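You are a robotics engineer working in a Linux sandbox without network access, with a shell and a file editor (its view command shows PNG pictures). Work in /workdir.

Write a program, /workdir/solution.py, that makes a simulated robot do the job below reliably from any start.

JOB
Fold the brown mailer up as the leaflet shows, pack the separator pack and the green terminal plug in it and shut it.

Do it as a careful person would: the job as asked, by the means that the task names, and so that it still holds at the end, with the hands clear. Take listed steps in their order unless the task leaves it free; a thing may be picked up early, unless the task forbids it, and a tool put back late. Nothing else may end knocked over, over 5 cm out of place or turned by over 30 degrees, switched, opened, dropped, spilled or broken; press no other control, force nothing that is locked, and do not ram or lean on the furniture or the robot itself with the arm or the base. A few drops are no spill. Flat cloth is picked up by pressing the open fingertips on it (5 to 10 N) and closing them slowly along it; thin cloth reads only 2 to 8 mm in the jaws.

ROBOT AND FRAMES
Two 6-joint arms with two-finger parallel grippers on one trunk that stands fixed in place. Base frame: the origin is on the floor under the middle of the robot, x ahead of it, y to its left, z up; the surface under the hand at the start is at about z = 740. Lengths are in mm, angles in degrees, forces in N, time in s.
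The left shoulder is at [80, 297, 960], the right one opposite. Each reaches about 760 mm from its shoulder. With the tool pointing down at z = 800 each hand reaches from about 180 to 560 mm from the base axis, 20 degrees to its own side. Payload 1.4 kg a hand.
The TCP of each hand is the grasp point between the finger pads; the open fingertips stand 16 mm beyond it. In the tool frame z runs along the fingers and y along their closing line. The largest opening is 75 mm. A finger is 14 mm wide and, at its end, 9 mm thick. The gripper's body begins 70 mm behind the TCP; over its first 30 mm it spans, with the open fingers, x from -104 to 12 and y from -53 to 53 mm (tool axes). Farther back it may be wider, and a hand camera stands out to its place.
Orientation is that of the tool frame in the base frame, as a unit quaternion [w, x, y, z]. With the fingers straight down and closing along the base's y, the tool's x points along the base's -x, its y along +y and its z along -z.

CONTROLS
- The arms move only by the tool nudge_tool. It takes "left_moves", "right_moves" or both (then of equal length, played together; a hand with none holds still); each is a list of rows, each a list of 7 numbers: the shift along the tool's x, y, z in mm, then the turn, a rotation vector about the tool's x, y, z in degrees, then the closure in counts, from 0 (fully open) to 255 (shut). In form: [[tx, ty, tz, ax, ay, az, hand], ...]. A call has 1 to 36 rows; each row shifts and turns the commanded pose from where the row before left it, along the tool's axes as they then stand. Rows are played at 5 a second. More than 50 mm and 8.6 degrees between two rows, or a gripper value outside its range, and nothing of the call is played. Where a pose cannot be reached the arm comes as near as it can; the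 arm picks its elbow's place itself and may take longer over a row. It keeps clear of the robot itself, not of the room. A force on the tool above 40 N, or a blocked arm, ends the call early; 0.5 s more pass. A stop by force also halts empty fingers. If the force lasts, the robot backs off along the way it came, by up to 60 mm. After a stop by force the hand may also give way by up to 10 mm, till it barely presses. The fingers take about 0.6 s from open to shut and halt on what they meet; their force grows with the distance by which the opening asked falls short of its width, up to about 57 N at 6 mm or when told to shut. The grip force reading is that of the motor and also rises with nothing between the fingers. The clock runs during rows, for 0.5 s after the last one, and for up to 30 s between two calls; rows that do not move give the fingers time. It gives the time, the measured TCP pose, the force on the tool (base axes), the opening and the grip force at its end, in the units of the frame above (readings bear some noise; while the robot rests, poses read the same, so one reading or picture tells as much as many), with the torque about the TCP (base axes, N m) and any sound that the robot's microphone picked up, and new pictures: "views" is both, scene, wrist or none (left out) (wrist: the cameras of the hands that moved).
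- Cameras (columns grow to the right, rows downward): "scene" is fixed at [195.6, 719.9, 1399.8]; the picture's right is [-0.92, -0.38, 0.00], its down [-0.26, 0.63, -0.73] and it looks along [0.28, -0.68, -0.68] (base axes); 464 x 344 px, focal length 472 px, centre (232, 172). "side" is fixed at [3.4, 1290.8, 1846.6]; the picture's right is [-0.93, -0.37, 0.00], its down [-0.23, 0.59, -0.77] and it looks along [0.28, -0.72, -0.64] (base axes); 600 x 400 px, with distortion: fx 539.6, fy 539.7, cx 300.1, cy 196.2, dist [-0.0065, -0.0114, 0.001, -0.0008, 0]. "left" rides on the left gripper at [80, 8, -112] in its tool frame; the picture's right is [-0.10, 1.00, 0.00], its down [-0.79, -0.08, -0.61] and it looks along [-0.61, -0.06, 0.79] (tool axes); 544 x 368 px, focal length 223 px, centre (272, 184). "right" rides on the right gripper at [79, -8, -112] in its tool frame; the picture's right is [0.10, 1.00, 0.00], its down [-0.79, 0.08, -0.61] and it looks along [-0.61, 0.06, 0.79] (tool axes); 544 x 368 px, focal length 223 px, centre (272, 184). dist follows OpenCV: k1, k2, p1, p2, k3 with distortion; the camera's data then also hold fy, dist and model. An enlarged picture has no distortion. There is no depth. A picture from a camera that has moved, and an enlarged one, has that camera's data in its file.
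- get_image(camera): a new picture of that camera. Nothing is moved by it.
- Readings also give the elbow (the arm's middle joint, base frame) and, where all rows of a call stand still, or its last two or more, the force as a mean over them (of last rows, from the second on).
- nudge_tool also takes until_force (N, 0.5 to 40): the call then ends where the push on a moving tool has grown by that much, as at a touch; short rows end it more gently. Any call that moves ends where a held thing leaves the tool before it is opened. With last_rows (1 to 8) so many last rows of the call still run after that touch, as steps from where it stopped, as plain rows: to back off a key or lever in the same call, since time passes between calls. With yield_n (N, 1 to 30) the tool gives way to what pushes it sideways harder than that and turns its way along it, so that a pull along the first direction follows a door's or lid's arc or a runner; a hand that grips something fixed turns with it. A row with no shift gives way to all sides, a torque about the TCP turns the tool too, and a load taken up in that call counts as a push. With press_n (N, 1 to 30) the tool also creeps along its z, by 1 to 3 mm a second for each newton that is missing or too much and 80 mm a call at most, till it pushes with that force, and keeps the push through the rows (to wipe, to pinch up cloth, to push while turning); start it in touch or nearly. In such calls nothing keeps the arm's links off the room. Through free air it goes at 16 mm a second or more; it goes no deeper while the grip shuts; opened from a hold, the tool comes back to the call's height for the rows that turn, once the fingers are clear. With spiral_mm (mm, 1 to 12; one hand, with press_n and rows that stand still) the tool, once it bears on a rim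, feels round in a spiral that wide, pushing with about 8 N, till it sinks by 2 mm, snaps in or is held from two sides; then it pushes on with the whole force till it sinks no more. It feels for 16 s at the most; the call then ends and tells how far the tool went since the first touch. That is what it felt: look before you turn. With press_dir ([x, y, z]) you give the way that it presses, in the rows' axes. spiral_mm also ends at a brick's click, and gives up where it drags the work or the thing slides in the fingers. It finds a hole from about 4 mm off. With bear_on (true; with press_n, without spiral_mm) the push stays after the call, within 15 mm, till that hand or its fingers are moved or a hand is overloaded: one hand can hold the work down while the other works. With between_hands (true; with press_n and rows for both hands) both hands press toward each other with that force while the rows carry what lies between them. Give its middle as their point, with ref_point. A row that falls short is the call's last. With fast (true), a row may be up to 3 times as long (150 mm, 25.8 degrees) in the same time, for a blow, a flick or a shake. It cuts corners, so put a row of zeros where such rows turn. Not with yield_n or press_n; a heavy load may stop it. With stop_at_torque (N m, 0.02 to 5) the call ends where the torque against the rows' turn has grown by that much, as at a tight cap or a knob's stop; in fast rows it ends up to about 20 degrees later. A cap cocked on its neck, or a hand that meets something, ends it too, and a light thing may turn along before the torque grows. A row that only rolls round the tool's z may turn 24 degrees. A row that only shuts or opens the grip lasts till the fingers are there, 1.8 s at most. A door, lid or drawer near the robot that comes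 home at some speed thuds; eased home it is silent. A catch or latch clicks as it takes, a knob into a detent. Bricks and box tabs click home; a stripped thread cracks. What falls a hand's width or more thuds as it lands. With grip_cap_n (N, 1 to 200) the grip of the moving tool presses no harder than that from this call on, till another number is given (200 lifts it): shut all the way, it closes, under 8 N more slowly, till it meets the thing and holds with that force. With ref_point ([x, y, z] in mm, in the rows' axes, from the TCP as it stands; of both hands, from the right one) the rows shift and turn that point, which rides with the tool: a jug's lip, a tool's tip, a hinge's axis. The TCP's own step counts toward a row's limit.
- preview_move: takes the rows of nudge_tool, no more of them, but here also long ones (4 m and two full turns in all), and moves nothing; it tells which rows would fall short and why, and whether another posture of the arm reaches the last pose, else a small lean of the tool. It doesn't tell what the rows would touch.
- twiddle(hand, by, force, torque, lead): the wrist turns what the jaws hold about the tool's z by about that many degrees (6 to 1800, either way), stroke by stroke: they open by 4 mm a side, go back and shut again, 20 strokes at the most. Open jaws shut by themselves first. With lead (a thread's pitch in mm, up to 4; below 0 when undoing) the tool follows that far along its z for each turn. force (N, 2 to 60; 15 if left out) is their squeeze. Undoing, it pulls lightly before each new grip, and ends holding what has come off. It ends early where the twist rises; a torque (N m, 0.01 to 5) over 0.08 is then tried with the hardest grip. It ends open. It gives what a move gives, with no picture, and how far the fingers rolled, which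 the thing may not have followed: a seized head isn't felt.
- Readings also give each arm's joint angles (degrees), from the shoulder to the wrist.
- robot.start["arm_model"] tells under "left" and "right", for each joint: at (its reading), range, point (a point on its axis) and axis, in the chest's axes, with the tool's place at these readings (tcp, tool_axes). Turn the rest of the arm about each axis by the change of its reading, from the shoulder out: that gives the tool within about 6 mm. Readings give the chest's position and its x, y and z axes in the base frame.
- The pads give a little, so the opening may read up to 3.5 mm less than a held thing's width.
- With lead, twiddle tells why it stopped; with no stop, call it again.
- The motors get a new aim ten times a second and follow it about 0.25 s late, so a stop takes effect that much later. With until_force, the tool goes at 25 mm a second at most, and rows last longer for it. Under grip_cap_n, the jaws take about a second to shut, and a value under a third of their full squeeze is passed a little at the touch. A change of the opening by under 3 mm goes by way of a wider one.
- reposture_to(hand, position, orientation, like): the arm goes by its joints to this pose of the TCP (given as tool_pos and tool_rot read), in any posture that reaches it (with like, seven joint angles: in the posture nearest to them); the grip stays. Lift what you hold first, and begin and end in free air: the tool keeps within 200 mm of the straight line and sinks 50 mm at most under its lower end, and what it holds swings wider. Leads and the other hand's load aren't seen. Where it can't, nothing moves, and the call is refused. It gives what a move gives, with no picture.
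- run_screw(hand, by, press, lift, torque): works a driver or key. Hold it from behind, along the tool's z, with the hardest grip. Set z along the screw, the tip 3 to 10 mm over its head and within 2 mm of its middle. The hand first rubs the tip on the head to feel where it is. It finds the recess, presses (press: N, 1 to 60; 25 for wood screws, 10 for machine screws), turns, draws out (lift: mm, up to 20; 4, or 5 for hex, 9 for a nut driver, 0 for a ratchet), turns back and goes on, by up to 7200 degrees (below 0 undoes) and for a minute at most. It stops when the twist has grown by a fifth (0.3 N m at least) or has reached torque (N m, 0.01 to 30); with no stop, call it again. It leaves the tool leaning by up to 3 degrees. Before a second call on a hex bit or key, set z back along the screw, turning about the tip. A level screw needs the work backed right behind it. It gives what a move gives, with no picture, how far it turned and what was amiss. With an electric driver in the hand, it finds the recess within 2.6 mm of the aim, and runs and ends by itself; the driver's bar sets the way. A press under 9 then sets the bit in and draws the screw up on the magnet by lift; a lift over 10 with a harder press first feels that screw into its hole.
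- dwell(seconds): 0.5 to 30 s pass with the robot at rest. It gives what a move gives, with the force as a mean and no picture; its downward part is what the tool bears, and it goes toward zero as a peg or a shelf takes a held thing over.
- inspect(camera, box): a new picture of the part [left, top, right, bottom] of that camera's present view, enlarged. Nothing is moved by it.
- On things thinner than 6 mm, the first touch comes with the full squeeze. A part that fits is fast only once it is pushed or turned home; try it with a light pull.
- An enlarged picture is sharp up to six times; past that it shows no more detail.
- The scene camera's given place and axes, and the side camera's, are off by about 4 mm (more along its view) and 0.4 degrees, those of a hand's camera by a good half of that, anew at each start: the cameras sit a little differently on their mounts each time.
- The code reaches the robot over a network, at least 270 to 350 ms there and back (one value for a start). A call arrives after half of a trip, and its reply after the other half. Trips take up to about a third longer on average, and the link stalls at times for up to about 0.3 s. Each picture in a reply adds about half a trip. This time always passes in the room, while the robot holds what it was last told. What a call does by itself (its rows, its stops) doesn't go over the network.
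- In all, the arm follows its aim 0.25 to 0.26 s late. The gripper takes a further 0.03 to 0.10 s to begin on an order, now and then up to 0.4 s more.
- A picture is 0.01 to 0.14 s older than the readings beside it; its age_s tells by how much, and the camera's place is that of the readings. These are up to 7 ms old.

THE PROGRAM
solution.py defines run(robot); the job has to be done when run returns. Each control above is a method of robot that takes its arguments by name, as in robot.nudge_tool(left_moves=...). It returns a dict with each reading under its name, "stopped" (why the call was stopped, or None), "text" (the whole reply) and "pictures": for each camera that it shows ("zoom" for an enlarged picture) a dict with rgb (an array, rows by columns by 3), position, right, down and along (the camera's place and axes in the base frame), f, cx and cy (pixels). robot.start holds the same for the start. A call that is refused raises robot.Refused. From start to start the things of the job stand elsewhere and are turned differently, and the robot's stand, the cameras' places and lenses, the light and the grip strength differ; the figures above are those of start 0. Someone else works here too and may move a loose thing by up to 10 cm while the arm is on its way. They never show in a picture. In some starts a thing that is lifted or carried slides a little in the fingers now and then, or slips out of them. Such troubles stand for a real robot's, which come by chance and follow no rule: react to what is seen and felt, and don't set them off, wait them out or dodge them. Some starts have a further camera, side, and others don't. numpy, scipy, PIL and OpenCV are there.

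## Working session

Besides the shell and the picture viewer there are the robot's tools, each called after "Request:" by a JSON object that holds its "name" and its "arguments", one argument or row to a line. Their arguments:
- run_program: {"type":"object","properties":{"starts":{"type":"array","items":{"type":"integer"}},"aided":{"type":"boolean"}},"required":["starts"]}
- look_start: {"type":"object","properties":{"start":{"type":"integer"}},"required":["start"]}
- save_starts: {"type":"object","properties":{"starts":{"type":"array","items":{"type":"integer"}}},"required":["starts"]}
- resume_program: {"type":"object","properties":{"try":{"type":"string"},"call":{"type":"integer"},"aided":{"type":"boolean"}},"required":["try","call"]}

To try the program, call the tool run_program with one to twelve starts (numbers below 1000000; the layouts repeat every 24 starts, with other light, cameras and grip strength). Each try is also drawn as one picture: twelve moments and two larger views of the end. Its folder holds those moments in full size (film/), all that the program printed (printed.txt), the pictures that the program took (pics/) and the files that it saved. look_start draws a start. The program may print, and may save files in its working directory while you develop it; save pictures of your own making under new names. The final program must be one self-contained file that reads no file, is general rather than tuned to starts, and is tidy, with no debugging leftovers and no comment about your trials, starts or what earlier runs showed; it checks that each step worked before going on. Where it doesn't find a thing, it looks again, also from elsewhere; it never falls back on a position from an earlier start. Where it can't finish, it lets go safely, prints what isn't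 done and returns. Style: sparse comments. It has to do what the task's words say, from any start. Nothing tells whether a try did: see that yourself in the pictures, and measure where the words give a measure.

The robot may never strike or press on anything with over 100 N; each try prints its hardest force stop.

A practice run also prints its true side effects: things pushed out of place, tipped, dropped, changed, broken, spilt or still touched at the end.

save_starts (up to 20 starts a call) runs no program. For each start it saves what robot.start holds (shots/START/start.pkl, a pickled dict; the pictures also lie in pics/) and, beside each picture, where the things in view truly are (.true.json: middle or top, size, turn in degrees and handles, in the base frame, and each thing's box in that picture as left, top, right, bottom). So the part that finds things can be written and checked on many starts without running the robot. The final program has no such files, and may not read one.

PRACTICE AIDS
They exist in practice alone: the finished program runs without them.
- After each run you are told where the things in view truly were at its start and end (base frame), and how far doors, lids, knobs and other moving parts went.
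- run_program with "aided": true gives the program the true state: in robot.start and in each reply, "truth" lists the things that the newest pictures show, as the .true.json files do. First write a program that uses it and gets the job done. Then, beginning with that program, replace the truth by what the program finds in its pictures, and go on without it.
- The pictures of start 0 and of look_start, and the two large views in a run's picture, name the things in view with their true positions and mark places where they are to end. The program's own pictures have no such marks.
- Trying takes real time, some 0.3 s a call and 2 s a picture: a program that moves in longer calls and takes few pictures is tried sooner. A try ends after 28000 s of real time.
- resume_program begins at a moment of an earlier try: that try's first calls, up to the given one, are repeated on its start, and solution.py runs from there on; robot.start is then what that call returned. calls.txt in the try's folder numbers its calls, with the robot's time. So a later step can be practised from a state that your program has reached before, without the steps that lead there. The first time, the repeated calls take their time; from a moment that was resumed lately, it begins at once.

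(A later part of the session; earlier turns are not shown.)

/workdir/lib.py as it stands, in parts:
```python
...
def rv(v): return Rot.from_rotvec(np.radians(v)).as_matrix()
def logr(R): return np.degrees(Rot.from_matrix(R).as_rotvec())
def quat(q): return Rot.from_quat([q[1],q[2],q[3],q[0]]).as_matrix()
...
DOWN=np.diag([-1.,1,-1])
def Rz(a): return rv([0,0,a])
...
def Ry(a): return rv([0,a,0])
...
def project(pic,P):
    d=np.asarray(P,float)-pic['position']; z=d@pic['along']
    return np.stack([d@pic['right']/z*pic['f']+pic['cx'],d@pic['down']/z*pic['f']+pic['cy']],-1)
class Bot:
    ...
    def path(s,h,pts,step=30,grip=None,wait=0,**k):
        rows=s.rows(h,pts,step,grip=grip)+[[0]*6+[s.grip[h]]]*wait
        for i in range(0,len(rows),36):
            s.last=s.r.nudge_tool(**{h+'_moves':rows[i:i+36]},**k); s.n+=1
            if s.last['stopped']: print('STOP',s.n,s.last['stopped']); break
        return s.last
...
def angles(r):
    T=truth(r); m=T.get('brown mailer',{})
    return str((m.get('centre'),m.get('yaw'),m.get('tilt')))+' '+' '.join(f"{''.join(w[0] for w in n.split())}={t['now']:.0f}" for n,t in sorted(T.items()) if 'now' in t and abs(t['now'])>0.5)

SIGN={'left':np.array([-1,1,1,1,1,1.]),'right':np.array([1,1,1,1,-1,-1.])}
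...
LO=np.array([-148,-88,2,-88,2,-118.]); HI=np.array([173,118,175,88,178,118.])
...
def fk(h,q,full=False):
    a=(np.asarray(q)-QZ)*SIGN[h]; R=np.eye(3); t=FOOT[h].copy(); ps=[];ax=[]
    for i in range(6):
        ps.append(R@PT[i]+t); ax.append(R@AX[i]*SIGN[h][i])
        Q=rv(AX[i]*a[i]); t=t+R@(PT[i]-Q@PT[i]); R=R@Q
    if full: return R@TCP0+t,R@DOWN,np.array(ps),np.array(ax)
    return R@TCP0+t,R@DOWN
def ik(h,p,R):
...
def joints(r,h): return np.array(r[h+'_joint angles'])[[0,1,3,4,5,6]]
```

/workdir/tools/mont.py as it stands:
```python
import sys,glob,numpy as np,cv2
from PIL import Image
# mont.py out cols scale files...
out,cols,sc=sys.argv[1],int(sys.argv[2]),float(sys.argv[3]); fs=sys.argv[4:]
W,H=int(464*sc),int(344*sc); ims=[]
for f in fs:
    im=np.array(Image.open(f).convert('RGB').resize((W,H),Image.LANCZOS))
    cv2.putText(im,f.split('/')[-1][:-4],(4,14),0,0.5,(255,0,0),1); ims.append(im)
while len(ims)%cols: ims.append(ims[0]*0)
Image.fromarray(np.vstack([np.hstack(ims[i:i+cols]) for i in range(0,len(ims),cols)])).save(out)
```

View /workdir/view/a.png

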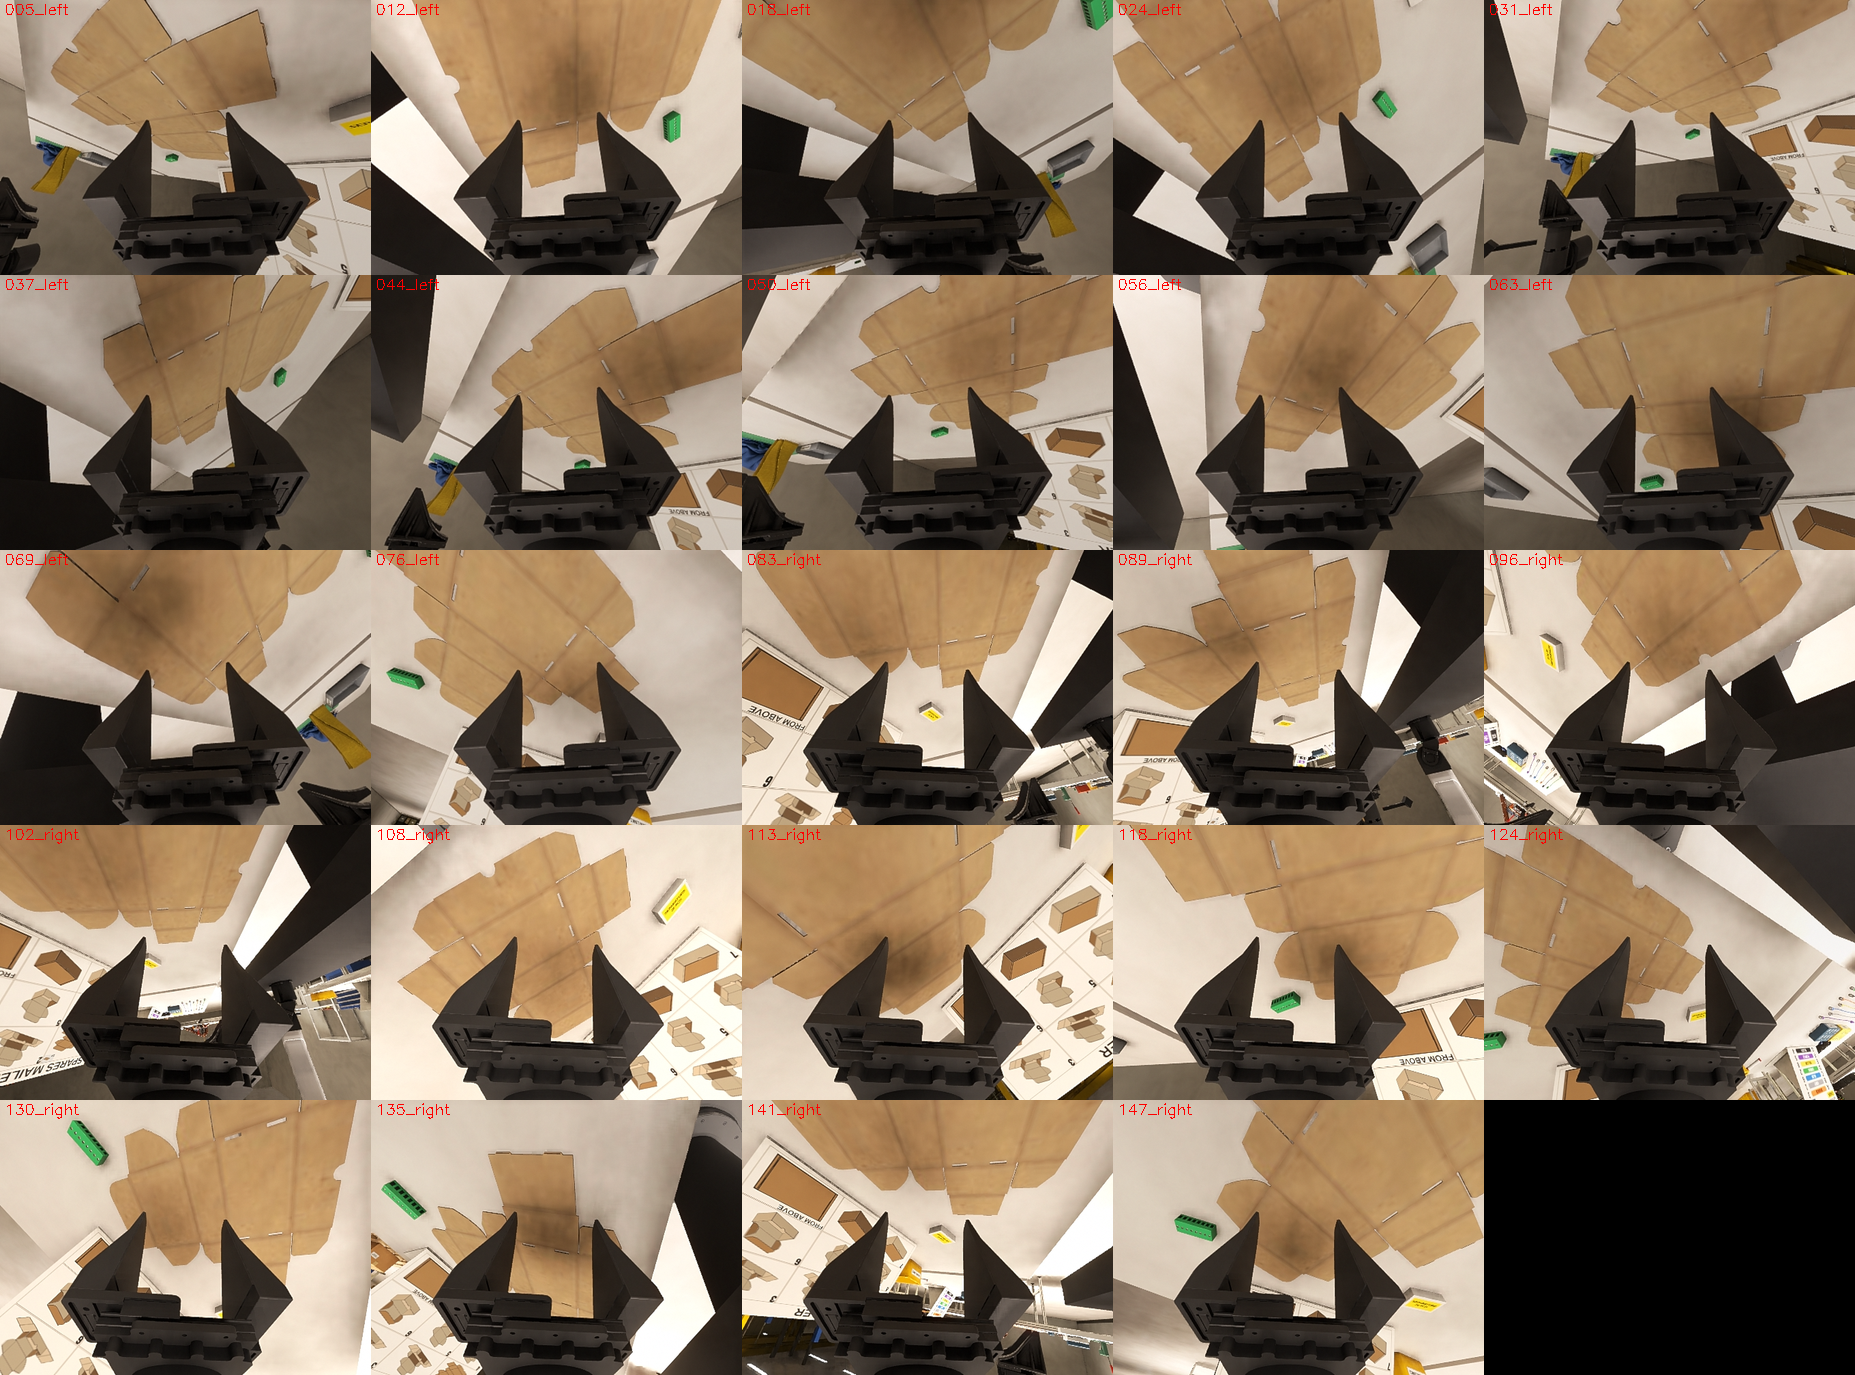

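```bash
cd /workdir; cat > tools/calib0.py <<'E'
import sys,pickle,cv2; sys.path.insert(0,'/workdir')
from lib import *
from PIL import Image
from scipy.optimize import least_squares
from scipy.ndimage import map_coordinates
half=[(0,-102),(5.5,-103.5),(9.5,-107.5),(11,-113),(83.4,-113),(83.4,-111.3),(108,-109.7),(132.7,-96),(132.7,-59),(129,-55.3),(129,-54),(145.9,-54),(145.9,-51.3),(208.8,-48.8),(208.8,48.8),(145.9,51.3),(145.9,54),(129,54),(129,55.3),(132.7,59),(132.7,96),(108,109.7),(83.4,111.3),(84,115),(95,120),(103,126),(112,135),(121,146),(129.4,159),(129.4,194.5),(77.8,212.5),(77.8,218),(73.5,218),(73.5,249),(71.5,258.5),(66.5,266),(59,270.5),(51,272),(0,272)]
poly=np.array(half+[(-x,y) for x,y in half[-2:0:-1]])
pts=[];tan=[]
for a,b in zip(poly,np.roll(poly,-1,0)):
    L=np.linalg.norm(b-a)
    if L<7: continue
    for t in np.linspace(0,1,int(L/4)+2)[1:-1]:
        p=a+(b-a)*t
        if abs(p[0])>200 and 15<abs(p[1])<41: continue
        pts.append([*p,0]); tan.append([*(b-a)/L,0])
pts=np.array(pts);tan=np.array(tan)
def fit(pic,c,yaw,dbg=None):
    rgb=pic['rgb'].astype(float); ch=(rgb[...,0]-rgb[...,2])/(rgb.sum(2)+20); lum=rgb.mean(2)
    P=pts@Rz(yaw).T+c; Tn=tan@Rz(yaw).T
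    C0=np.array([pic['right'],pic['down'],pic['along']]).T
    def cam(x):
        C=rv(x[3:6])@C0; return dict(position=pic['position']+x[:3],right=C[:,0],down=C[:,1],along=C[:,2],f=pic['f'],cx=pic['cx'],cy=pic['cy'])
    x=np.zeros(6); H,W=ch.shape
    for rad in (30,20,12,6,4,3):
        k=cam(x); u=project(k,P); t=project(k,P+Tn)-u; t/=np.linalg.norm(t,axis=1)[:,None]; n=np.stack([-t[:,1],t[:,0]],1)
        s=np.arange(-rad-2,rad+2.1,.5); S=u[:,None]+n[:,None]*s[None,:,None]-.5
        v=map_coordinates(ch,[S[...,1],S[...,0]],order=1,mode='nearest'); l=map_coordinates(lum,[S[...,1],S[...,0]],order=1,mode='nearest')
        g=v[:,:-6]-v[:,6:]; g=np.where((l[:,6:]>l[:,:-6]),g,0)
        j=np.argmax(g-0.0005*np.abs(s[3:-3]),1); ar=np.arange(len(j))
        ok=(g[ar,j]>.07)&(u[:,0]>3)&(u[:,0]<W-3)&(u[:,1]>3)&(u[:,1]<H-3)&((P-k['position'])@k['along']>20)
        gl=np.diff(l,axis=1); idx=np.clip(j[:,None]+np.arange(-1,7)[None],0,gl.shape[1]-1); w=np.maximum(gl[ar[:,None],idx],0)**2+1e-9
        off=(w*(s[idx]+.25)).sum(1)/w.sum(1)
        m=(u+n*off[:,None])[ok]
        f=lambda x: np.r_[((project(cam(x),P[ok])-m)*n[ok]).sum(1),x[:3]*.03,x[3:]*.03]
        r=least_squares(f,x,loss='cauchy',f_scale=rad/6); x=r.x
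    if dbg is not None:
        im=cv2.resize(pic['rgb'],None,fx=2,fy=2)
        for p in project(cam(x),P[ok]): cv2.circle(im,tuple(np.round(p*2).astype(int)),1,(255,0,0),-1)
        dbg.append(im)
    return cam(x),x,ok.sum(),np.median(np.abs(r.fun[:-6]))
if __name__=='__main__':
  log=pickle.load(open('runs/005_start22/log.pkl','rb')); out=[];dbg=[]
  for i,(h,kind,P,R,r) in enumerate(log):
    if kind!='pic': continue
    pic=r['pictures'][h]; rd=log[i-1][4]
    k,x,n,res=fit(pic,np.array([365,-53.3,741.5]),-98.0,dbg)
    p=np.array(rd[h+'_tool_pos']); Rr=quat(rd[h+'_tool_rot']); q=joints(rd,h)
    D=rv(x[3:]); tip=p+Rr@[0,0,16]; tt=D@(tip-pic['position'])+k['position']
    qt=ik(h,D@(p-pic['position'])+k['position'],D@Rr)[0]
    print(h,q.round(),'n',n,f'{res:.2f}','dcam',x[:3],'rot',x[3:],'dtip',tt-tip,'dq',qt-ik(h,p,Rr)[0])
    out.append((h,q,p,Rr,pic['position'],x))
  pickle.dump(out,open('cal22.pkl','wb'))
  Image.fromarray(np.vstack([np.hstack([dbg[0],dbg[5]]),np.hstack([dbg[13],dbg[16]])])).save('view/a.png')
E
python3 tools/calib0.py
```

```text
left [ 25.  19. 127.   7.  69.  -2.] n 289 0.17 dcam [ 3.4  4.9 -0.6] rot [ 0.5  0.3 -1.9] dtip [-0.5  2.5 -2. ] dq [-0.4  0.7 -0.9  1.6 -0.8 -2.4]
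left [ 60.  54.  57.  60. 103. -36.] n 179 0.12 dcam [ 7.3  4.1 -5.2] rot [ 1.4  1.5 -1.7] dtip [ 1.6  6.6 -7.5] dq [-0.7  0.5  0.6  0.2 -0.9 -2.4]
left [ 52.  38.  84.  38.  79. -69.] n 152 0.12 dcam [ 4.3  2.  -6.8] rot [ 1.   0.5 -2.1] dtip [-0.5  5.5 -8.3] dq [-0.5  0.6  0.5  0.5 -0.7 -2.6]
left [ 56.  52.  52.  62. 108. -61.] n 200 0.13 dcam [ 7.7  3.5 -6.2] rot [ 1.4  1.5 -1.9] dtip [ 2.   6.6 -8.1] dq [-0.8  0.1  1.4 -0.2 -1.  -2.7]
left [ 44.   6. 126.  12.  82.   5.] n 271 0.14 dcam [ 3.9  5.3 -3. ] rot [ 1.4  0.4 -2.4] dtip [-1.2  3.  -6.3] dq [-0.4  1.1 -0.4  0.9 -1.  -2.8]
left [ 50.  10. 139.  -5.  91. -53.] n 249 0.11 dcam [ 6.7  3.2 -2.8] rot [ 1.5  0.4 -2.1] dtip [ 1.4  4.7 -6.2] dq [-1.1  1.  -0.1  0.5 -1.3 -3. ]
left [ 43.  21. 113.  28.  76.   7.] n 279 0.14 dcam [ 4.7  5.2 -1.7] rot [ 0.5  0.6 -2.3] dtip [-0.4  3.5 -3.2] dq [-0.5  1.  -0.7  1.2 -0.9 -2.8]
left [ 57.  20. 107.  26.  95.  31.] n 252 0.18 dcam [ 5.1  7.5 -2.9] rot [ 1.6  1.1 -2.3] dtip [ 0.5  5.7 -6.9] dq [-0.8  1.2 -0.6  1.1 -1.3 -2.8]
left [ 61.  42.  80.  47. 100.  -2.] n 205 0.14 dcam [ 7.4  6.2 -2.6] rot [ 1.4  1.4 -1.8] dtip [ 2.   7.3 -6.1] dq [-0.8  0.9 -0.1  0.8 -1.  -2.5]
left [44. 54. 62. 56. 80. 31.] n 162 0.19 dcam [ 4.   5.7 -1.4] rot [ 0.4  1.  -2.1] dtip [-0.3  4.  -3.1] dq [-0.4  1.4 -1.9  1.9 -0.7 -2.5]
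left [ 57.  22. 123.   7.  86. -74.] n 171 0.13 dcam [ 7.   3.9 -5.4] rot [ 1.4  0.3 -2. ] dtip [ 2.8  7.6 -7.7] dq [-1.3  0.8  0.4  0.4 -1.  -3.2]
left [ 38.  26. 105.  38.  90.  75.] n 221 0.16 dcam [ 1.   4.  -0.7] rot [ 0.4  1.2 -2.3] dtip [-0.7  1.3 -2.4] dq [-0.4  1.3 -1.5  1.4 -1.  -2.6]
right [ 30.  49.  52.  72.  74. -42.] n 189 0.13 dcam [-1.  -6.6  1.5] rot [-2.8  3.6 -2.3] dtip [ -3.1 -12.   -4.5] dq [-0.9  3.8 -5.7  6.1  0.8  1.4]
right [ 18.  14. 116.  42.  64. -48.] n 274 0.22 dcam [-1.3 -1.3  1.3] rot [-2.1  4.5 -1.7] dtip [-4.1 -4.8 -4.7] dq [-0.3  3.3 -3.1  4.2  0.7  1.4]
right [ 62.   6. 128.  24.  99. -68.] n 160 0.14 dcam [  7.9 -13.1  -7.4] rot [-3.3  2.2 -2. ] dtip [  6.2 -19.5 -11.8] dq [-2.8  1.8 -0.3  2.4 -0.6 -0.6]
right [ 26.  18. 102.  47.  60. -53.] n 176 0.11 dcam [-3.  -5.6 -1. ] rot [-2.5  4.2 -1.8] dtip [-3.7 -8.5 -6.8] dq [-0.7  2.7 -2.6  4.2  0.7  1.2]
right [ 35.  19. 107.  38.  76.  71.] n 242 0.12 dcam [13.  -2.7 -1.9] rot [-2.6  4.  -2. ] dtip [  4.1 -11.3  -7.5] dq [-1.7  3.1 -3.4  5.  -0.   0.3]
right [ 23.  31. 116.   0.  77.  56.] n 140 0.10 dcam [ 8.1 -2.2 -0.3] rot [-1.2  4.7 -1.6] dtip [  0.8  -7.4 -10.2] dq [-1.1  2.7 -3.9  5.8 -0.4  0.9]
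right [23. 40. 87. 46. 97. 47.] n 164 0.16 dcam [ 8.2 -2.6  1.6] rot [-1.3  3.6 -2.1] dtip [-0.4 -8.6 -3.3] dq [-1.2  3.2 -4.7  5.5 -0.1  1. ]
right [42. 26. 94. 54. 72. 20.] n 252 0.15 dcam [ 8.4 -3.3  3.4] rot [-3.7  3.5 -2. ] dtip [  3.4 -13.   -4.3] dq [-1.7  3.2 -3.3  5.2  0.5  0.3]
right [ 36.  44.  64.  67. 102. -26.] n 223 0.16 dcam [ 2.1 -3.3  0.5] rot [-2.3  2.8 -2. ] dtip [ -2.3 -10.4  -4.4] dq [-0.9  3.1 -3.9  4.7  0.3  1.1]
right [ 34.   3. 151.   4.  98. -41.] n 199 0.30 dcam [ 2.7 -4.4 -2.4] rot [-1.9  3.4 -1.8] dtip [-0.9 -9.8 -8.7] dq [-1.9  3.6 -2.3  2.6 -0.3 -0. ]
right [ 38.  20. 104.  23.  83. -28.] n 177 0.12 dcam [ 0.7 -8.  -3.6] rot [-2.6  3.8 -2. ] dtip [  0.3 -13.2 -12.9] dq [-1.4  2.7 -2.6  4.4  0.1  0.7]
right [30. 43. 76. 54. 95.  1.] n 166 0.18 dcam [ 4.1 -1.3  3.3] rot [-2.1  3.4 -2. ] dtip [-1.8 -8.5 -3. ] dq [-0.9  3.5 -5.   5.7  0.2  1.1]
```

```bash
cd /workdir; cat > tools/calib1.py <<'E'
import sys,pickle; sys.path.insert(0,'/workdir')
from lib import *
from scipy.optimize import least_squares
np.set_printoptions(precision=2)
D=pickle.load(open('cal22.pkl','rb'))
log=pickle.load(open('runs/005_start22/log.pkl','rb'))
cmds=[(h,P,R) for h,k,P,R,r in log if k=='pic']
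def grav(h,q):
    p,R,ps,ax=fk(h,q,True)
    pts=[((ps[1]+ps[2])/2,1.3,2),((ps[2]+ps[3])/2,1.0,3),((ps[3]+ps[4])/2,.45,4),(ps[4]+R@[0,0,20],.4,5),(p+R@[-35,0,-95],.7,6)]
    tau=np.zeros(6)
    for c,m,n in pts:
        for j in range(n): tau[j]+=ax[j]@np.cross(c-ps[j],[0,0,-9.81*m])/1000
    return tau
for h in ('left','right'):
  d=[(x,c) for x,c in zip(D,cmds) if x[0]==h]
  for mode in range(4):
    def res(x,show=False):
        out=[]
        for (_,q,p,R,cp,e),(_,P,Rc) in d:
            q=ik(h,p,R)[0]; qc=ik(h,P,Rc)[0]; tau=grav(h,q)
            qt=q+x[:6]
            if mode>=1: qt=qt+x[12:18]*tau
            if mode==2: qt=qt+x[18:24]*np.tanh((qc-q)/.3)
            if mode==3: qt=qt+x[18:24]*np.tanh(tau/.05)
            p2,R2=fk(h,qt); cl=R.T@(cp-p)
            Rm=rv(e[3:])@R@rv(x[9:12]).T; pm=cp+e[:3]-Rm@(cl+x[6:9])
            out.append(np.r_[(pm+Rm@[0,0,16]-p2-R2@[0,0,16]),logr(Rm@R2.T)*3])
        if show: return np.array(out)
        return np.r_[np.ravel(out),x[:6]/3,x[6:9]/2,x[9:12]/.25,x[12:18]/1,x[18:24]/.5]
    r=least_squares(res,np.zeros(24)); x=r.x; o=res(x,True)
    print(h,mode,'off',x[:6],'cam',x[6:12],'flex',x[12:18],'back',x[18:],'rms',o.std(0))
  print(o)
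E
python3 tools/calib1.py
```

```text
left 0 off [-0.92  0.96 -0.57  0.99 -1.04 -2.78] cam [ 0.72 -2.48  0.25  0.03  0.13  0.11] flex [0. 0. 0. 0. 0. 0.] back [0. 0. 0. 0. 0. 0.] rms [1.03 1.22 1.08 0.54 0.41 0.55]
left 1 off [-0.91  0.92 -1.8   0.82 -1.05 -2.79] cam [ 0.71 -2.45  0.6   0.    0.11  0.11] flex [ 0.   -0.    0.24  0.54 -0.2   0.2 ] back [0. 0. 0. 0. 0. 0.] rms [0.81 1.24 0.87 0.6  0.28 0.55]
left 2 off [-0.86  0.98 -1.03  0.86 -1.08 -2.79] cam [ 0.3  -2.34 -0.28 -0.02  0.11  0.1 ] flex [ 0.    0.01  0.1   0.17 -0.03  0.01] back [-0.24 -0.14 -0.01 -0.03 -0.12 -0.01] rms [0.59 1.   0.67 0.38 0.28 0.36]
left 3 off [-0.91  1.08 -1.86  0.81 -1.02 -2.8 ] cam [ 0.72 -2.47  0.17  0.    0.06  0.11] flex [-0.   -0.01  0.26  0.46  0.79  0.05] back [ 0.    0.03 -0.05  0.02 -0.24  0.26] rms [0.65 1.13 0.84 0.66 0.46 0.46]
[[ 0.8  -0.39  1.59  0.34  0.29  0.48]
 [-0.1  -0.53 -0.63 -0.33  0.06  0.54]
 [-1.48 -0.94 -0.72  0.93 -0.65 -0.24]
 [ 0.01 -1.18  0.1  -0.93 -0.27  0.05]
 [ 0.34 -0.98 -0.25 -0.21 -0.41 -0.8 ]
 [ 0.72  0.16  0.   -0.81  0.25 -0.8 ]
 [ 0.42  0.37  0.07  0.66 -0.2  -0.41]
 [ 0.22  0.97 -0.64 -0.51  0.97 -0.43]
 [ 0.77  1.53 -0.33 -0.04  0.62  0.63]
 [-0.06 -0.59  1.29  1.34 -0.33  0.03]
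 [ 1.01  2.66 -1.25  0.33  0.   -0.04]
 [-0.46 -0.87  1.11  0.35 -0.51 -0.24]]
right 0 off [-1.33  1.9  -2.06  3.88  0.29  0.84] cam [-1.83  1.25  1.44 -0.07  0.43 -0.04] flex [0. 0. 0. 0. 0. 0.] back [0. 0. 0. 0. 0. 0.] rms [1.51 3.63 2.45 1.09 0.88 0.55]
right 1 off [-1.35  4.19 -4.64  3.71  0.12  0.79] cam [-1.18  1.36  0.33  0.13  0.41 -0.04] flex [-0.   -0.22  0.46  0.6   0.04 -0.1 ] back [0. 0. 0. 0. 0. 0.] rms [1.37 3.31 0.97 1.4  0.69 0.53]
right 2 off [-1.3   3.73 -5.1   3.79  0.11  0.79] cam [-0.59  1.36  0.35  0.14  0.38 -0.04] flex [ 0.   -0.14  0.51  0.75  0.02 -0.07] back [-0.36 -0.22  0.17  0.14  0.01 -0.02] rms [1.   2.94 0.99 1.31 0.62 0.42]
right 3 off [-1.35  4.05 -4.49  3.59  0.12  0.79] cam [-1.2   1.35  0.37  0.13  0.42 -0.04] flex [ 0.   -0.22  0.46  0.61 -0.16 -0.03] back [-0.    0.11 -0.12  0.1   0.05 -0.13] rms [1.37 3.31 0.96 1.4  0.68 0.49]
[[ 0.92  1.42 -0.97 -1.87  1.98 -0.54]
 [-0.12  2.88 -0.29 -0.79  1.03  1.09]
 [ 4.16 -7.39 -1.05  2.43  0.8   0.48]
 [-0.48  1.38  0.23 -0.41  0.54  0.66]
 [ 1.15 -2.24  1.15 -1.12  0.14 -0.05]
 [-1.64  2.48  1.49  0.22  1.36  0.82]
 [ 1.33  2.28  1.43 -0.24  0.71 -0.05]
 [ 1.49 -5.24 -0.67 -2.3   0.86 -0.01]
 [ 0.69  2.87 -0.68 -0.06  0.58  0.46]
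 [ 2.04 -1.78 -1.22  2.33 -0.86  1.2 ]
 [ 1.78 -0.29  0.56  1.11  0.02  0.34]
 [ 1.    3.09  0.75 -0.51  1.04  0.49]]
```

```bash
cd /workdir; cat > tools/stiff.py <<'E'
import sys,pickle; sys.path.insert(0,'/workdir')
from lib import *
np.set_printoptions(precision=2)
log=pickle.load(open('runs/005_start22/log.pkl','rb'))
for hh in ('left','right'):
    E=[];T=[]
    for h,k,P,R,r in log:
        if k=='pic' or h!=hh: continue
        q=ik(h,np.array(r[h+'_tool_pos']),quat(r[h+'_tool_rot']))[0]; q=joints(r,h); qc=ik(h,P,R)[0]
        p,_,ps,ax=fk(h,q,True); F=np.array(r[h+'_force']); M=np.array(r[h+'_wrist_torque'])
        T.append([ax[j]@(np.cross(p-ps[j],F)/1000+M) for j in range(6)]); E.append(np.radians(q-qc))
    E=np.array(E);T=np.array(T)
    for j in range(6):
        a=np.polyfit(E[:,j],T[:,j],1); print(hh,j,a,np.std(T[:,j]-np.polyval(a,E[:,j])).round(3),np.std(T[:,j]).round(2), 'err',np.degrees(np.percentile(E[:,j],[5,25,50,75,95])))
E
python3 tools/stiff.py
sed -i 's/if mode==2: qt=qt+x\[18:24\]\*np.tanh((qc-q)\/.3)/if mode>=2: qt=qt+x[18:24]*np.tanh((qc-q)\/.3)/; s/if mode==3: qt=qt+x\[18:24\]\*np.tanh(tau\/.05)/if mode==3: qt=qt+x[24:30]*(q-[40,30,100,35,90,0])\/57.3/; s/x\[18:24\]\/.5\]/x[18:24]\/.5,x[24:30]\/2]/; s/np.zeros(24)/np.zeros(30)/; s/for mode in range(4)/for mode in (3,)/' tools/calib1.py; python3 tools/calib1.py
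```

```text
left 0 [37.41 -0.02] 0.367 0.43 err [-0.52 -0.23  0.17  0.28  0.5 ]
left 1 [4.34 0.16] 0.627 0.63 err [-1.41 -0.83 -0.44  1.2   1.68]
left 2 [65.72  0.2 ] 0.787 1.17 err [-0.97 -0.62 -0.06  0.65  1.01]
left 3 [-9.17  0.2 ] 0.863 0.87 err [-0.95 -0.49  0.05  0.8   1.28]
left 4 [ 3.81 -0.02] 0.152 0.16 err [-0.8  -0.61 -0.27  0.68  0.9 ]
left 5 [ 1.79 -0.  ] 0.115 0.12 err [-0.76 -0.48 -0.18  0.44  0.63]
right 0 [16.15  0.02] 0.332 0.34 err [-0.44 -0.28 -0.02  0.19  0.33]
right 1 [6.43 0.06] 0.641 0.65 err [-1.25 -0.86 -0.42  0.95  1.19]
right 2 [72.63  0.13] 0.701 1.19 err [-1.   -0.71 -0.12  0.73  1.14]
right 3 [-3.4   0.14] 0.863 0.86 err [-0.89 -0.46  0.02  0.72  1.13]
right 4 [ 5.25 -0.03] 0.157 0.17 err [-0.91 -0.72  0.5   0.85  1.12]
right 5 [2.39 0.01] 0.107 0.11 err [-0.78 -0.44  0.32  0.52  0.74]
left 3 off [-0.77  1.23 -1.11  0.85 -1.06 -2.78] cam [ 0.09 -2.27 -0.95 -0.02  0.08  0.1 ] flex [-0.   -0.01  0.13 -0.15 -0.03 -0.02] back [-0.22 -0.14 -0.01  0.   -0.11  0.   -0.45 -0.2  -0.32 -0.57 -0.23  0.02] rms [0.62 0.83 0.67 0.42 0.27 0.36]
[[ 0.77 -0.79  1.01 -0.26  0.37  0.24]
 [-0.33 -0.34 -0.77  0.28 -0.52  0.35]
 [-1.12 -0.64  0.39  0.31 -0.02  0.07]
 [-0.53 -0.95  0.11 -0.14 -0.56 -0.13]
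 [ 0.37  0.01  0.02 -0.7  -0.16 -0.59]
 [ 0.73  0.49 -1.04 -0.36  0.05 -0.5 ]
 [ 0.95  0.97 -0.43  0.16  0.23  0.02]
 [-0.43  0.74  0.13 -0.28  0.17 -0.85]
 [ 0.07  1.19 -0.83  0.52 -0.15  0.16]
 [ 0.3  -0.42  0.98  0.87  0.16  0.25]
 [ 0.84  1.49 -0.46 -0.29 -0.04 -0.23]
 [ 0.09 -0.83  0.7  -0.   -0.14  0.03]]
right 3 off [-1.6   1.92 -5.59  3.81 -0.1   0.76] cam [-1.4   0.87  0.21  0.29  0.21 -0.02] flex [-0.    0.09  0.58  1.08  0.21 -0.22] back [-0.11 -0.25  0.02  0.06 -0.02 -0.01 -2.19 -0.7   1.14  1.2  -0.6   0.19] rms [0.99 1.51 1.11 0.91 0.74 1.06]
[[-0.05  0.86 -1.18 -1.77  1.5  -0.95]
 [ 1.46  0.32  0.44 -0.45  0.68 -1.1 ]
 [ 0.28 -3.   -0.53  1.96 -0.26  2.94]
 [-0.14  0.25 -1.42 -0.24  0.89 -0.39]
 [ 0.93 -0.27  0.42 -0.19 -0.45  0.91]
 [-0.97  0.06  1.65  0.39  2.04  0.07]
 [ 1.69  0.    1.34 -0.12  0.05 -0.54]
 [-0.66 -2.55  0.92 -0.44 -0.14  1.26]
 [-0.28  1.83 -0.92 -0.55 -0.32  0.23]
 [ 2.56 -2.46 -1.9   0.91  0.04  0.4 ]
 [ 0.06  0.99  0.19  0.92  0.05  0.8 ]
 [ 0.63  1.13  0.88 -0.56  0.5  -0.23]]
```

```bash
cd /workdir; cat >> tools/calib1.py <<'E'
  pickle.dump(x,open(f'cal22_{h}.pkl','wb'))
E
python3 tools/calib1.py >/dev/null
cat >> lib.py <<'E'

def grav(h,q):
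    p,R,ps,ax=fk(h,q,True)
    pts=[((ps[1]+ps[2])/2,1.3,2),((ps[2]+ps[3])/2,1.0,3),((ps[3]+ps[4])/2,.45,4),(ps[4]+R@[0,0,20],.4,5),(p+R@[-35,0,-95],.7,6)]
    tau=np.zeros(6)
    for c,m,n in pts:
        for j in range(n): tau[j]+=ax[j]@np.cross(c-ps[j],[0,0,-9.81*m])/1000
    return tau
KP=np.array([80,80,80,10,10,10.])
FRIC=np.array([.3,1.05,.75,.6,.7,.5])
class Ctl:
    """true-space control with friction feed-forward; points are fingertip poses (tip = TCP + 16 z)"""
    def __init__(s,robot,cal,cmd=None):
        s.r=robot; s.last=robot.start; s.cal=cal; s.cmd={}; s.grip={}; s.aim={}; s.side={}; s.F={}; s.q={}
        for h in SIGN:
            s.cmd[h]=(np.array(s.last[h+'_tool_pos']),quat(s.last[h+'_tool_rot']))
            s.grip[h]=int(np.clip(255*(1-s.last[h+'_grip_width']/75),0,255)); s.aim[h]=s.tip(h); s.side[h]=np.zeros(6); s.F[h]=np.zeros(3); s.q[h]=s.readq(h)
        s.snaps=[]; s.n=0
    def state(s): return dict(cmd=dict(s.cmd),grip=dict(s.grip),aim=dict(s.aim),side=dict(s.side),F=dict(s.F),q=dict(s.q),last={k:v for k,v in s.last.items() if k!='pictures'})
    def mark(s,name):
        import pickle; pickle.dump(s.state(),open(f'mark_{name}.pkl','wb')); print('MARK',name,'call',s.n)
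    def err(s,h,q):
        x=s.cal[h]; return x[:6]+x[12:18]*grav(h,q)+x[24:30]*(q-[40,30,100,35,90,0])/57.3
    def readq(s,h): return ik(h,np.array(s.last[h+'_tool_pos']),quat(s.last[h+'_tool_rot']))[0]
    def tip(s,h):
        q=s.readq(h); p,R=fk(h,q+s.err(h,q)); return p+R@[0,0,16],R
    def rows(s,h,poses):
        out=[]; p,R=s.cmd[h]
        for P,Q,g,F in poses:
            qt,m=ik(h,P-Q@[0,0,16],Q); q=qt-s.err(h,qt); q=qt-s.err(h,q)
            s.side[h]=np.clip(s.side[h]+(q-s.q[h])/.25,-1,1); s.q[h]=q
            _,_,ps,ax=fk(h,qt,True)
            qc=q+s.side[h]*FRIC+np.degrees(np.einsum('ij,ij->i',ax,np.cross(P-ps,F))/1000/KP)
            if m<0 or (qc>HI-1).any() or (qc<LO+1).any(): print('LIMIT',h,P,qc,m)
            p2,R2=fk(h,np.clip(qc,LO+1.5,HI-1.5))
            out.append([*map(float,R.T@(p2-p)),*map(float,logr(R.T@R2)),int(g)]); p,R=p2,R2
        s.cmd[h]=(p,R); return out
    def lerp(s,h,pts,step,ang=6.):
        p,R=s.aim[h]; g=s.grip[h]; F=s.F[h]; out=[]
        for pt in pts:
            P=np.array(pt[0],float) if pt[0] is not None else p; Q=pt[1] if len(pt)>1 and pt[1] is not None else R
            G=pt[2] if len(pt)>2 and pt[2] is not None else g; F2=np.array(pt[3],float) if len(pt)>3 else np.zeros(3)
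            w=logr(R.T@Q); n=int(max(1,np.ceil(np.linalg.norm(P-p)/step),np.ceil(np.linalg.norm(w)/ang),np.ceil(np.linalg.norm(F2-F)/4)))
            for i in range(1,n+1): t=i/n; out.append((p+(P-p)*t,R@rv(w*t),G,F+(F2-F)*t))
            p,R,g,F=P,Q,G,F2
        s.aim[h]=(p,R); s.grip[h]=g; s.F[h]=F
        return out
    def move(s,step=25,wait=0,left=None,right=None,**k):
        seq={h:s.lerp(h,pts,step) for h,pts in (('left',left),('right',right)) if pts is not None}
        n=max(map(len,seq.values()))+wait
        rows={h+'_moves':s.rows(h,v+[v[-1]]*(n-len(v))) for h,v in seq.items()}
        for i in range(0,n,36):
            s.last=s.r.nudge_tool(**{a:v[i:i+36] for a,v in rows.items()},**k); s.n+=1
            if s.last['stopped']: print('STOP',s.n,s.last['stopped']); break
        extra=[l for l in s.last['text'].split('\n') if not l.startswith(('left','right','time','chest'))]
        if extra: print('   >>',extra)
    def go(s,h,*pts,**k): s.move(**{h:list(pts)},**k)
    def show(s,h,tag='',B=None):
        p,R=s.tip(h); c,C=s.aim[h]; T=np.eye(3) if B is None else B.R.T
        print(tag,h[0],'t',s.last['time_s'],'p',p if B is None else B.inv(p),'e',T@(p-c),'dR',T@logr(R@C.T),'F',T@np.array(s.last[h+'_force']),'w',s.last[h+'_grip_width'])
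    def zoom(s,P,r,cam='scene',tag=''):
        if not hasattr(s,'cams'):
            import pickle; s.cams=pickle.load(open(f'/workdir/shots/{s.start}/start.pkl','rb'))['pictures']
        pic=s.cams[cam]
        c=project(pic,P); k=r*pic['f']/((np.array(P)-pic['position'])@pic['along']); H,W=pic['rgb'].shape[:2]
        kx=k*W/H; x=np.clip(c[0],kx,W-kx); y=np.clip(c[1],k,H-k); s.n+=1
        r=s.r.inspect(camera=cam,box=[int(max(0,x-kx)),int(max(0,y-k)),int(min(W,x+kx)),int(min(H,y+k))])
        print('  Z',s.n,tag,angles(r)); return r
    def pic(s,cam,tag=''):
        s.n+=1; r=s.r.get_image(camera=cam); print('  P',s.n,tag,angles(r)); return r
class Frame:
    def __init__(s,c,yaw): s.c=np.array([c[0],c[1],740.]); s.R=Rz(yaw); s.yaw=yaw
    def __call__(s,*p): return s.c+s.R@np.array(p if len(p)==3 else p[0],float)
    def inv(s,p): return s.R.T@(p-s.c)
    def hand(s,cam,lean=0,toward=0):
        """cam: azimuth (box frame) of the camera side; the body leans by lean toward azimuth toward"""
        return s.R@Rz(toward)@Ry(lean)@Rz(cam-toward+180)@DOWN
E
cat > solution.py <<'E'
import sys,time,pickle; sys.path.insert(0,'/workdir')
from lib import *
def run(robot):
    c=Ctl(robot,{h:pickle.load(open(f'/workdir/cal22_{h}.pkl','rb')) for h in SIGN}); c.start=22
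    B=Frame([365,-53.3],-98.0)
    HL=B.hand(-120,30,-150)
    HR=B.hand(-10,5,90)
    c.move(left=[(B(-60,10,80),HL,255)],right=[(B(60,-140,80),HR,0)])
    c.go('left',(B(-60,10,4),),step=12); c.show('left','hover',B)
    c.go('left',(B(-60,10,2),None,None,[0,0,-10]),wait=1); c.show('left','hold',B)
    c.mark('hold')
    HR=B.hand(0,0,90)
    c.go('right',(B(60,-125,30),HR,255),(B(60,-125,3),),step=12); c.show('right','hover',B)
    c.go('right',(B(60,-125,0),None,None,[0,0,-2]),wait=1); c.show('right','table',B)
    c.zoom(B(60,-110,10),45); c.pic('right')
    c.go('right',(B(60,-118,0),None,None,B.R@[0,0,-2]),(B(60,-117,0),None,None,B.R@[0,4,-2]),step=3,wait=1); c.show('right','edge',B)
    c.zoom(B(60,-110,10),45); c.pic('right')
    def arc(a,f): 
        a=np.radians(a); return (B(60,-53.4-60*np.cos(a)-4,60*np.sin(a)),None,None,B.R@[0,f*np.cos(a),-f*np.sin(a)])
    c.go('right',*[arc(a,4) for a in (3,6,10,15,20)],step=5,wait=1); c.show('right','arc',B)
    c.zoom(B(60,-110,10),45); c.pic('right')
    c.go('right',*[arc(a,3) for a in (25,30,35,40,45)],step=5,wait=1); c.show('right','arc',B)
    c.zoom(B(30,-70,10),100)
    c.go('right',(B(60,-140,45),),step=8); c.show('right','off',B)
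    c.zoom(B(30,-70,10),100)
E
```

```text
(no output)
```

Request:
{"name": "run_program", "arguments": {
  "starts": [22],
  "aided": true
}}

```text
start 22: the program ran to its end; ended at 24 s after 17 calls; force stops 0; side effects: spares box is still touched; picture: runs/006_start22/film.png
truly, at the start (base frame, mm): brown mailer middle [365.0, -53.0, 741.0], turned -98.0 degrees; separator pack middle [488.0, 231.0, 749.0], turned 111.0 degrees; brown mailer inside top [369.0, -54.0, 742.0], turned -98.0 degrees; green terminal plug middle [605.0, -225.0, 749.0], turned -74.0 degrees; brown mailer left front ear middle [298.0, 64.0, 741.0], turned to -0.0 degrees (shut 90.0, open 0.0); brown mailer left wall top middle [385.0, 94.0, 741.0], turned to 0.0 degrees (shut 90.0, open 0.0); brown mailer left outer wall middle [381.0, 62.0, 741.0], turned to -0.0 degrees (shut 90.0, open 0.0); brown mailer left inner wall middle [389.0, 125.0, 741.0], turned to 0.0 degrees (shut 90.0, open 0.0); brown mailer front wall middle [283.0, -42.0, 741.0], turned to 0.0 degrees (shut 90.0, open 0.0); brown mailer left back ear middle [461.0, 42.0, 741.0], turned to 0.0 degrees (shut 90.0, open 0.0); brown mailer back wall middle [448.0, -64.0, 741.0], turned to -0.0 degrees (shut 90.0, open 0.0); brown mailer left lid wing middle [544.0, 23.0, 741.0], turned to 0.0 degrees (shut 90.0, open 0.0); brown mailer right front ear middle [269.0, -148.0, 741.0], turned to -0.0 degrees (shut 90.0, open 0.0); brown mailer right outer wall middle [349.0, -168.0, 741.0], turned to -0.0 degrees (shut 90.0, open 0.0); brown mailer lid middle [529.0, -76.0, 741.0], turned to -0.0 degrees (shut 90.0, open 0.0); brown mailer right inner wall middle [340.0, -231.0, 741.0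], turned to 0.0 degrees (shut 90.0, open 0.0)
truly, at the end (base frame, mm): brown mailer middle [365.0, -54.0, 741.0], turned -98.0 degrees; separator pack middle [488.0, 231.0, 749.0], turned 111.0 degrees; brown mailer inside top [369.0, -54.0, 742.0], turned -98.0 degrees; green terminal plug middle [605.0, -225.0, 749.0], turned -74.0 degrees; brown mailer left outer wall middle [381.0, 61.0, 741.0], turned to 0.0 degrees (shut 90.0, open 0.0); brown mailer left wall top middle [386.0, 93.0, 741.0], turned to -0.0 degrees (shut 90.0, open 0.0); brown mailer left back ear middle [461.0, 41.0, 741.0], turned to 0.0 degrees (shut 90.0, open 0.0); brown mailer left front ear middle [299.0, 64.0, 741.0], turned to 0.0 degrees (shut 90.0, open 0.0); brown mailer back wall middle [448.0, -65.0, 741.0], turned to 0.0 degrees (shut 90.0, open 0.0); brown mailer front wall middle [283.0, -42.0, 741.0], turned to 0.0 degrees (shut 90.0, open 0.0); brown mailer left inner wall middle [390.0, 125.0, 741.0], turned to -0.0 degrees (shut 90.0, open 0.0); brown mailer right front ear middle [270.0, -148.0, 741.0], turned to -0.0 degrees (shut 90.0, open 0.0); brown mailer left lid wing middle [544.0, 23.0, 741.0], turned to 0.0 degrees (shut 90.0, open 0.0); brown mailer lid middle [530.0, -76.0, 741.0], turned to -0.0 degrees (shut 90.0, open 0.0); brown mailer right outer wall middle [349.0, -168.0, 741.0], turned to -0.0 degrees (shut 90.0, open 0.0); brown mailer right back ear middle [432.0, -171.0, 741.0], turned to -0.0 degrees (shut 90.0, open 0.0)
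truly, parts that move: brown mailer left front ear turns from 90 (shut) to 0 (open) degrees: -0 at the start, -0 to -0 on the way, 0 at the end; brown mailer left wall top turns from 90 (shut) to 0 (open) degrees: 0 at the start, 0 to 0 on the way, -0 at the end; brown mailer left outer wall turns from 90 (shut) to 0 (open) degrees: -0 at the start, -0 to -0 on the way, 0 at the end; brown mailer left inner wall turns from 90 (shut) to 0 (open) degrees: 0 at the start, 0 to 0 on the way, -0 at the end; brown mailer front wall turns from 90 (shut) to 0 (open) degrees: 0 at the start, 0 to 0 on the way, 0 at the end; brown mailer left back ear turns from 90 (shut) to 0 (open) degrees: 0 at the start, 0 to 0 on the way, 0 at the end; brown mailer back wall turns from 90 (shut) to 0 (open) degrees: -0 at the start, -0 to -0 on the way, 0 at the end; brown mailer left lid wing turns from 90 (shut) to 0 (open) degrees: 0 at the start, 0 to 0 on the way, 0 at the end
hover l t 6.4 p [-61.8   4.9   2.8] e [-1.8 -5.1 -1.2] dR [-1.   0.5 -0.1] F [-0.6 -0.8  2.2] w 0.0
hold l t 8.0 p [-61.3   5.9  -0.4] e [-1.3 -4.1 -2.4] dR [-0.5  0.5 -0.2] F [-0.  -1.8 12.1] w 0.0
MARK hold call 3
hover r t 9.5 p [  72.6 -137.    84.9] e [ 12.6 -12.   81.9] dR [ -5.3  -0.4 -13. ] F [ 3.4 -1.3 -0.2] w 0.0
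table r t 10.7 p [  68.3 -135.    83.2] e [  8.3 -10.   83.2] dR [ -5.    0.5 -13. ] F [1.  0.1 2.2] w 0.0
  Z 6  ([365.0, -54.0, 741.0], -98.0, 0) 
  P 7  ([365.0, -54.0, 741.0], -98.0, 0) 
edge r t 13.4 p [  64.9 -107.2   82.6] e [ 4.9  9.8 82.6] dR [ -1.6   1.4 -13.1] F [ 3.6 -2.7  1. ] w 0.0
  Z 9  ([365.0, -54.0, 741.0], -98.0, 0) 
  P 10  ([365.0, -54.0, 741.0], -98.0, 0) 
arc r t 16.6 p [ 64.9 -97.8 102.2] e [ 4.9 16.  81.6] dR [ -0.5   1.7 -13.1] F [-0.8 -0.6 -3.6] w 0.0
  Z 12  ([365.0, -54.0, 741.0], -98.0, 0) 
  P 13  ([365.0, -54.0, 741.0], -98.0, 0) 
arc r t 20.5 p [ 71.6 -88.6 121.6] e [11.6 11.2 79.2] dR [ -1.9   0.9 -12.9] F [-0.4 -0.4 -2.1] w 0.0
  Z 15  ([365.0, -54.0, 741.0], -98.0, 0) 
off r t 22.9 p [  60.  -137.3  130.7] e [ 0.   2.7 85.7] dR [ -3.3   1.6 -13.3] F [-2.8  2.7 -0.1] w 0.0
  Z 17  ([365.0, -54.0, 741.0], -98.0, 0)
```

```bash
cd /workdir; cat > tools/last.sh <<'E'
#!/bin/bash
# montage of the last run's pictures: last.sh cols scale [skip] [count]
cd /workdir; d=${D:-$(ls -d runs/*|tail -1)}; python3 tools/mont.py view/a.png ${1:-4} ${2:-1} $(ls $d/pics/*.png | grep -v /000_ | tail -n +${3:-1} | head -${4:-16}); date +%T
E
chmod +x tools/last.sh; tools/last.sh
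```

```text
07:52:01
```

View /workdir/view/a.png

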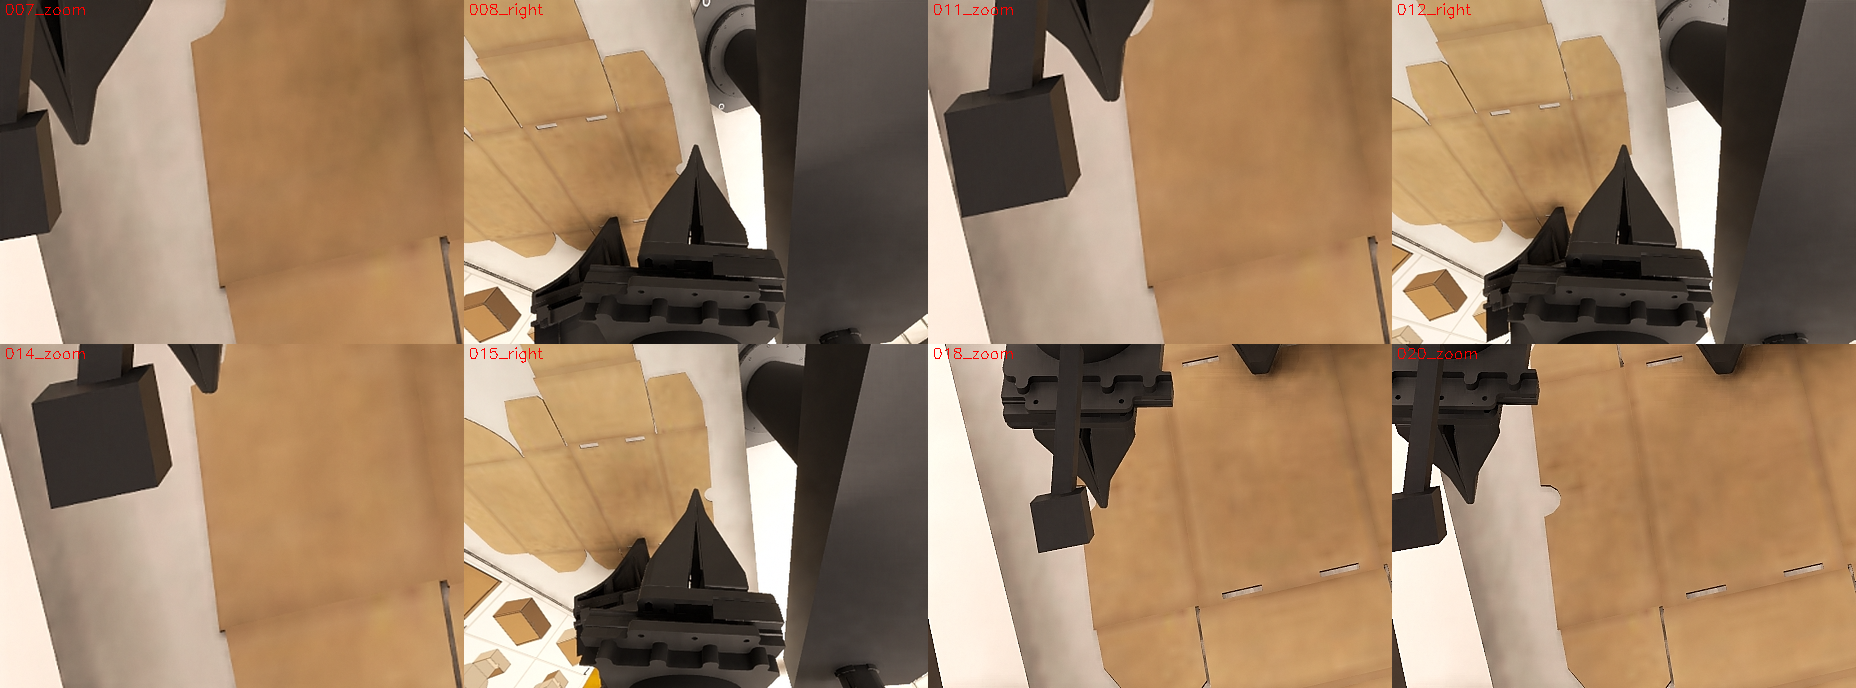

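```bash
cd /workdir; cat > solution.py <<'E'
import sys,time,pickle,re; sys.path.insert(0,'/workdir')
from lib import *
def run(robot):
    z={h:np.zeros(30) for h in SIGN}
    c=Ctl(robot,z); c.start=22
    B=Frame([330,0],-90.0); rng=np.random.default_rng(0); log=[]
    def row(h,P,R):
        p,Q=c.cmd[h]; return [*map(float,Q.T@(P-R@[0,0,16]-p)),*map(float,logr(Q.T@R)),255]
    def sample(h,P):
        s=1 if h=='right' else -1
        while True:
            R=B.hand(rng.uniform(-180,180),rng.uniform(0,45),(0 if s>0 else 180)+rng.uniform(-70,70))
            if ik(h,P-R@[0,0,16],R)[1]>5: return R
    c.go('right',(B(250,0,120),DOWN,255))
    for i in range(8):
        PL=B(0,0,80); HL=sample('left',PL) if i>1 else B.hand(-90,i*30,180)
        c.go('left',(PL,HL,255),wait=1)
        for j in range(9):
            P0=B(230,0,120); PR=PL+B.R@[-20,rng.uniform(-60,60),rng.uniform(-40,60)]
            while True:
                HR=sample('right',PR) if j>1 else B.hand(-90,j*30,0)
                if ik('right',P0-HR@[0,0,16],HR)[1]>5: break
            rows=[row('right',P0,HR)]+[[*map(float,HR.T@(PR-P0)/30),0,0,0,255]]*30
            t=robot.preview_move(right_moves=rows)['text']
            if i<2 and j<2: print(t)
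            log.append((c.cmd['left'],c.readq('left'),P0,PR,HR,t))
    pickle.dump(log,open('log.pkl','wb'))
E
```

```text
(no output)
```

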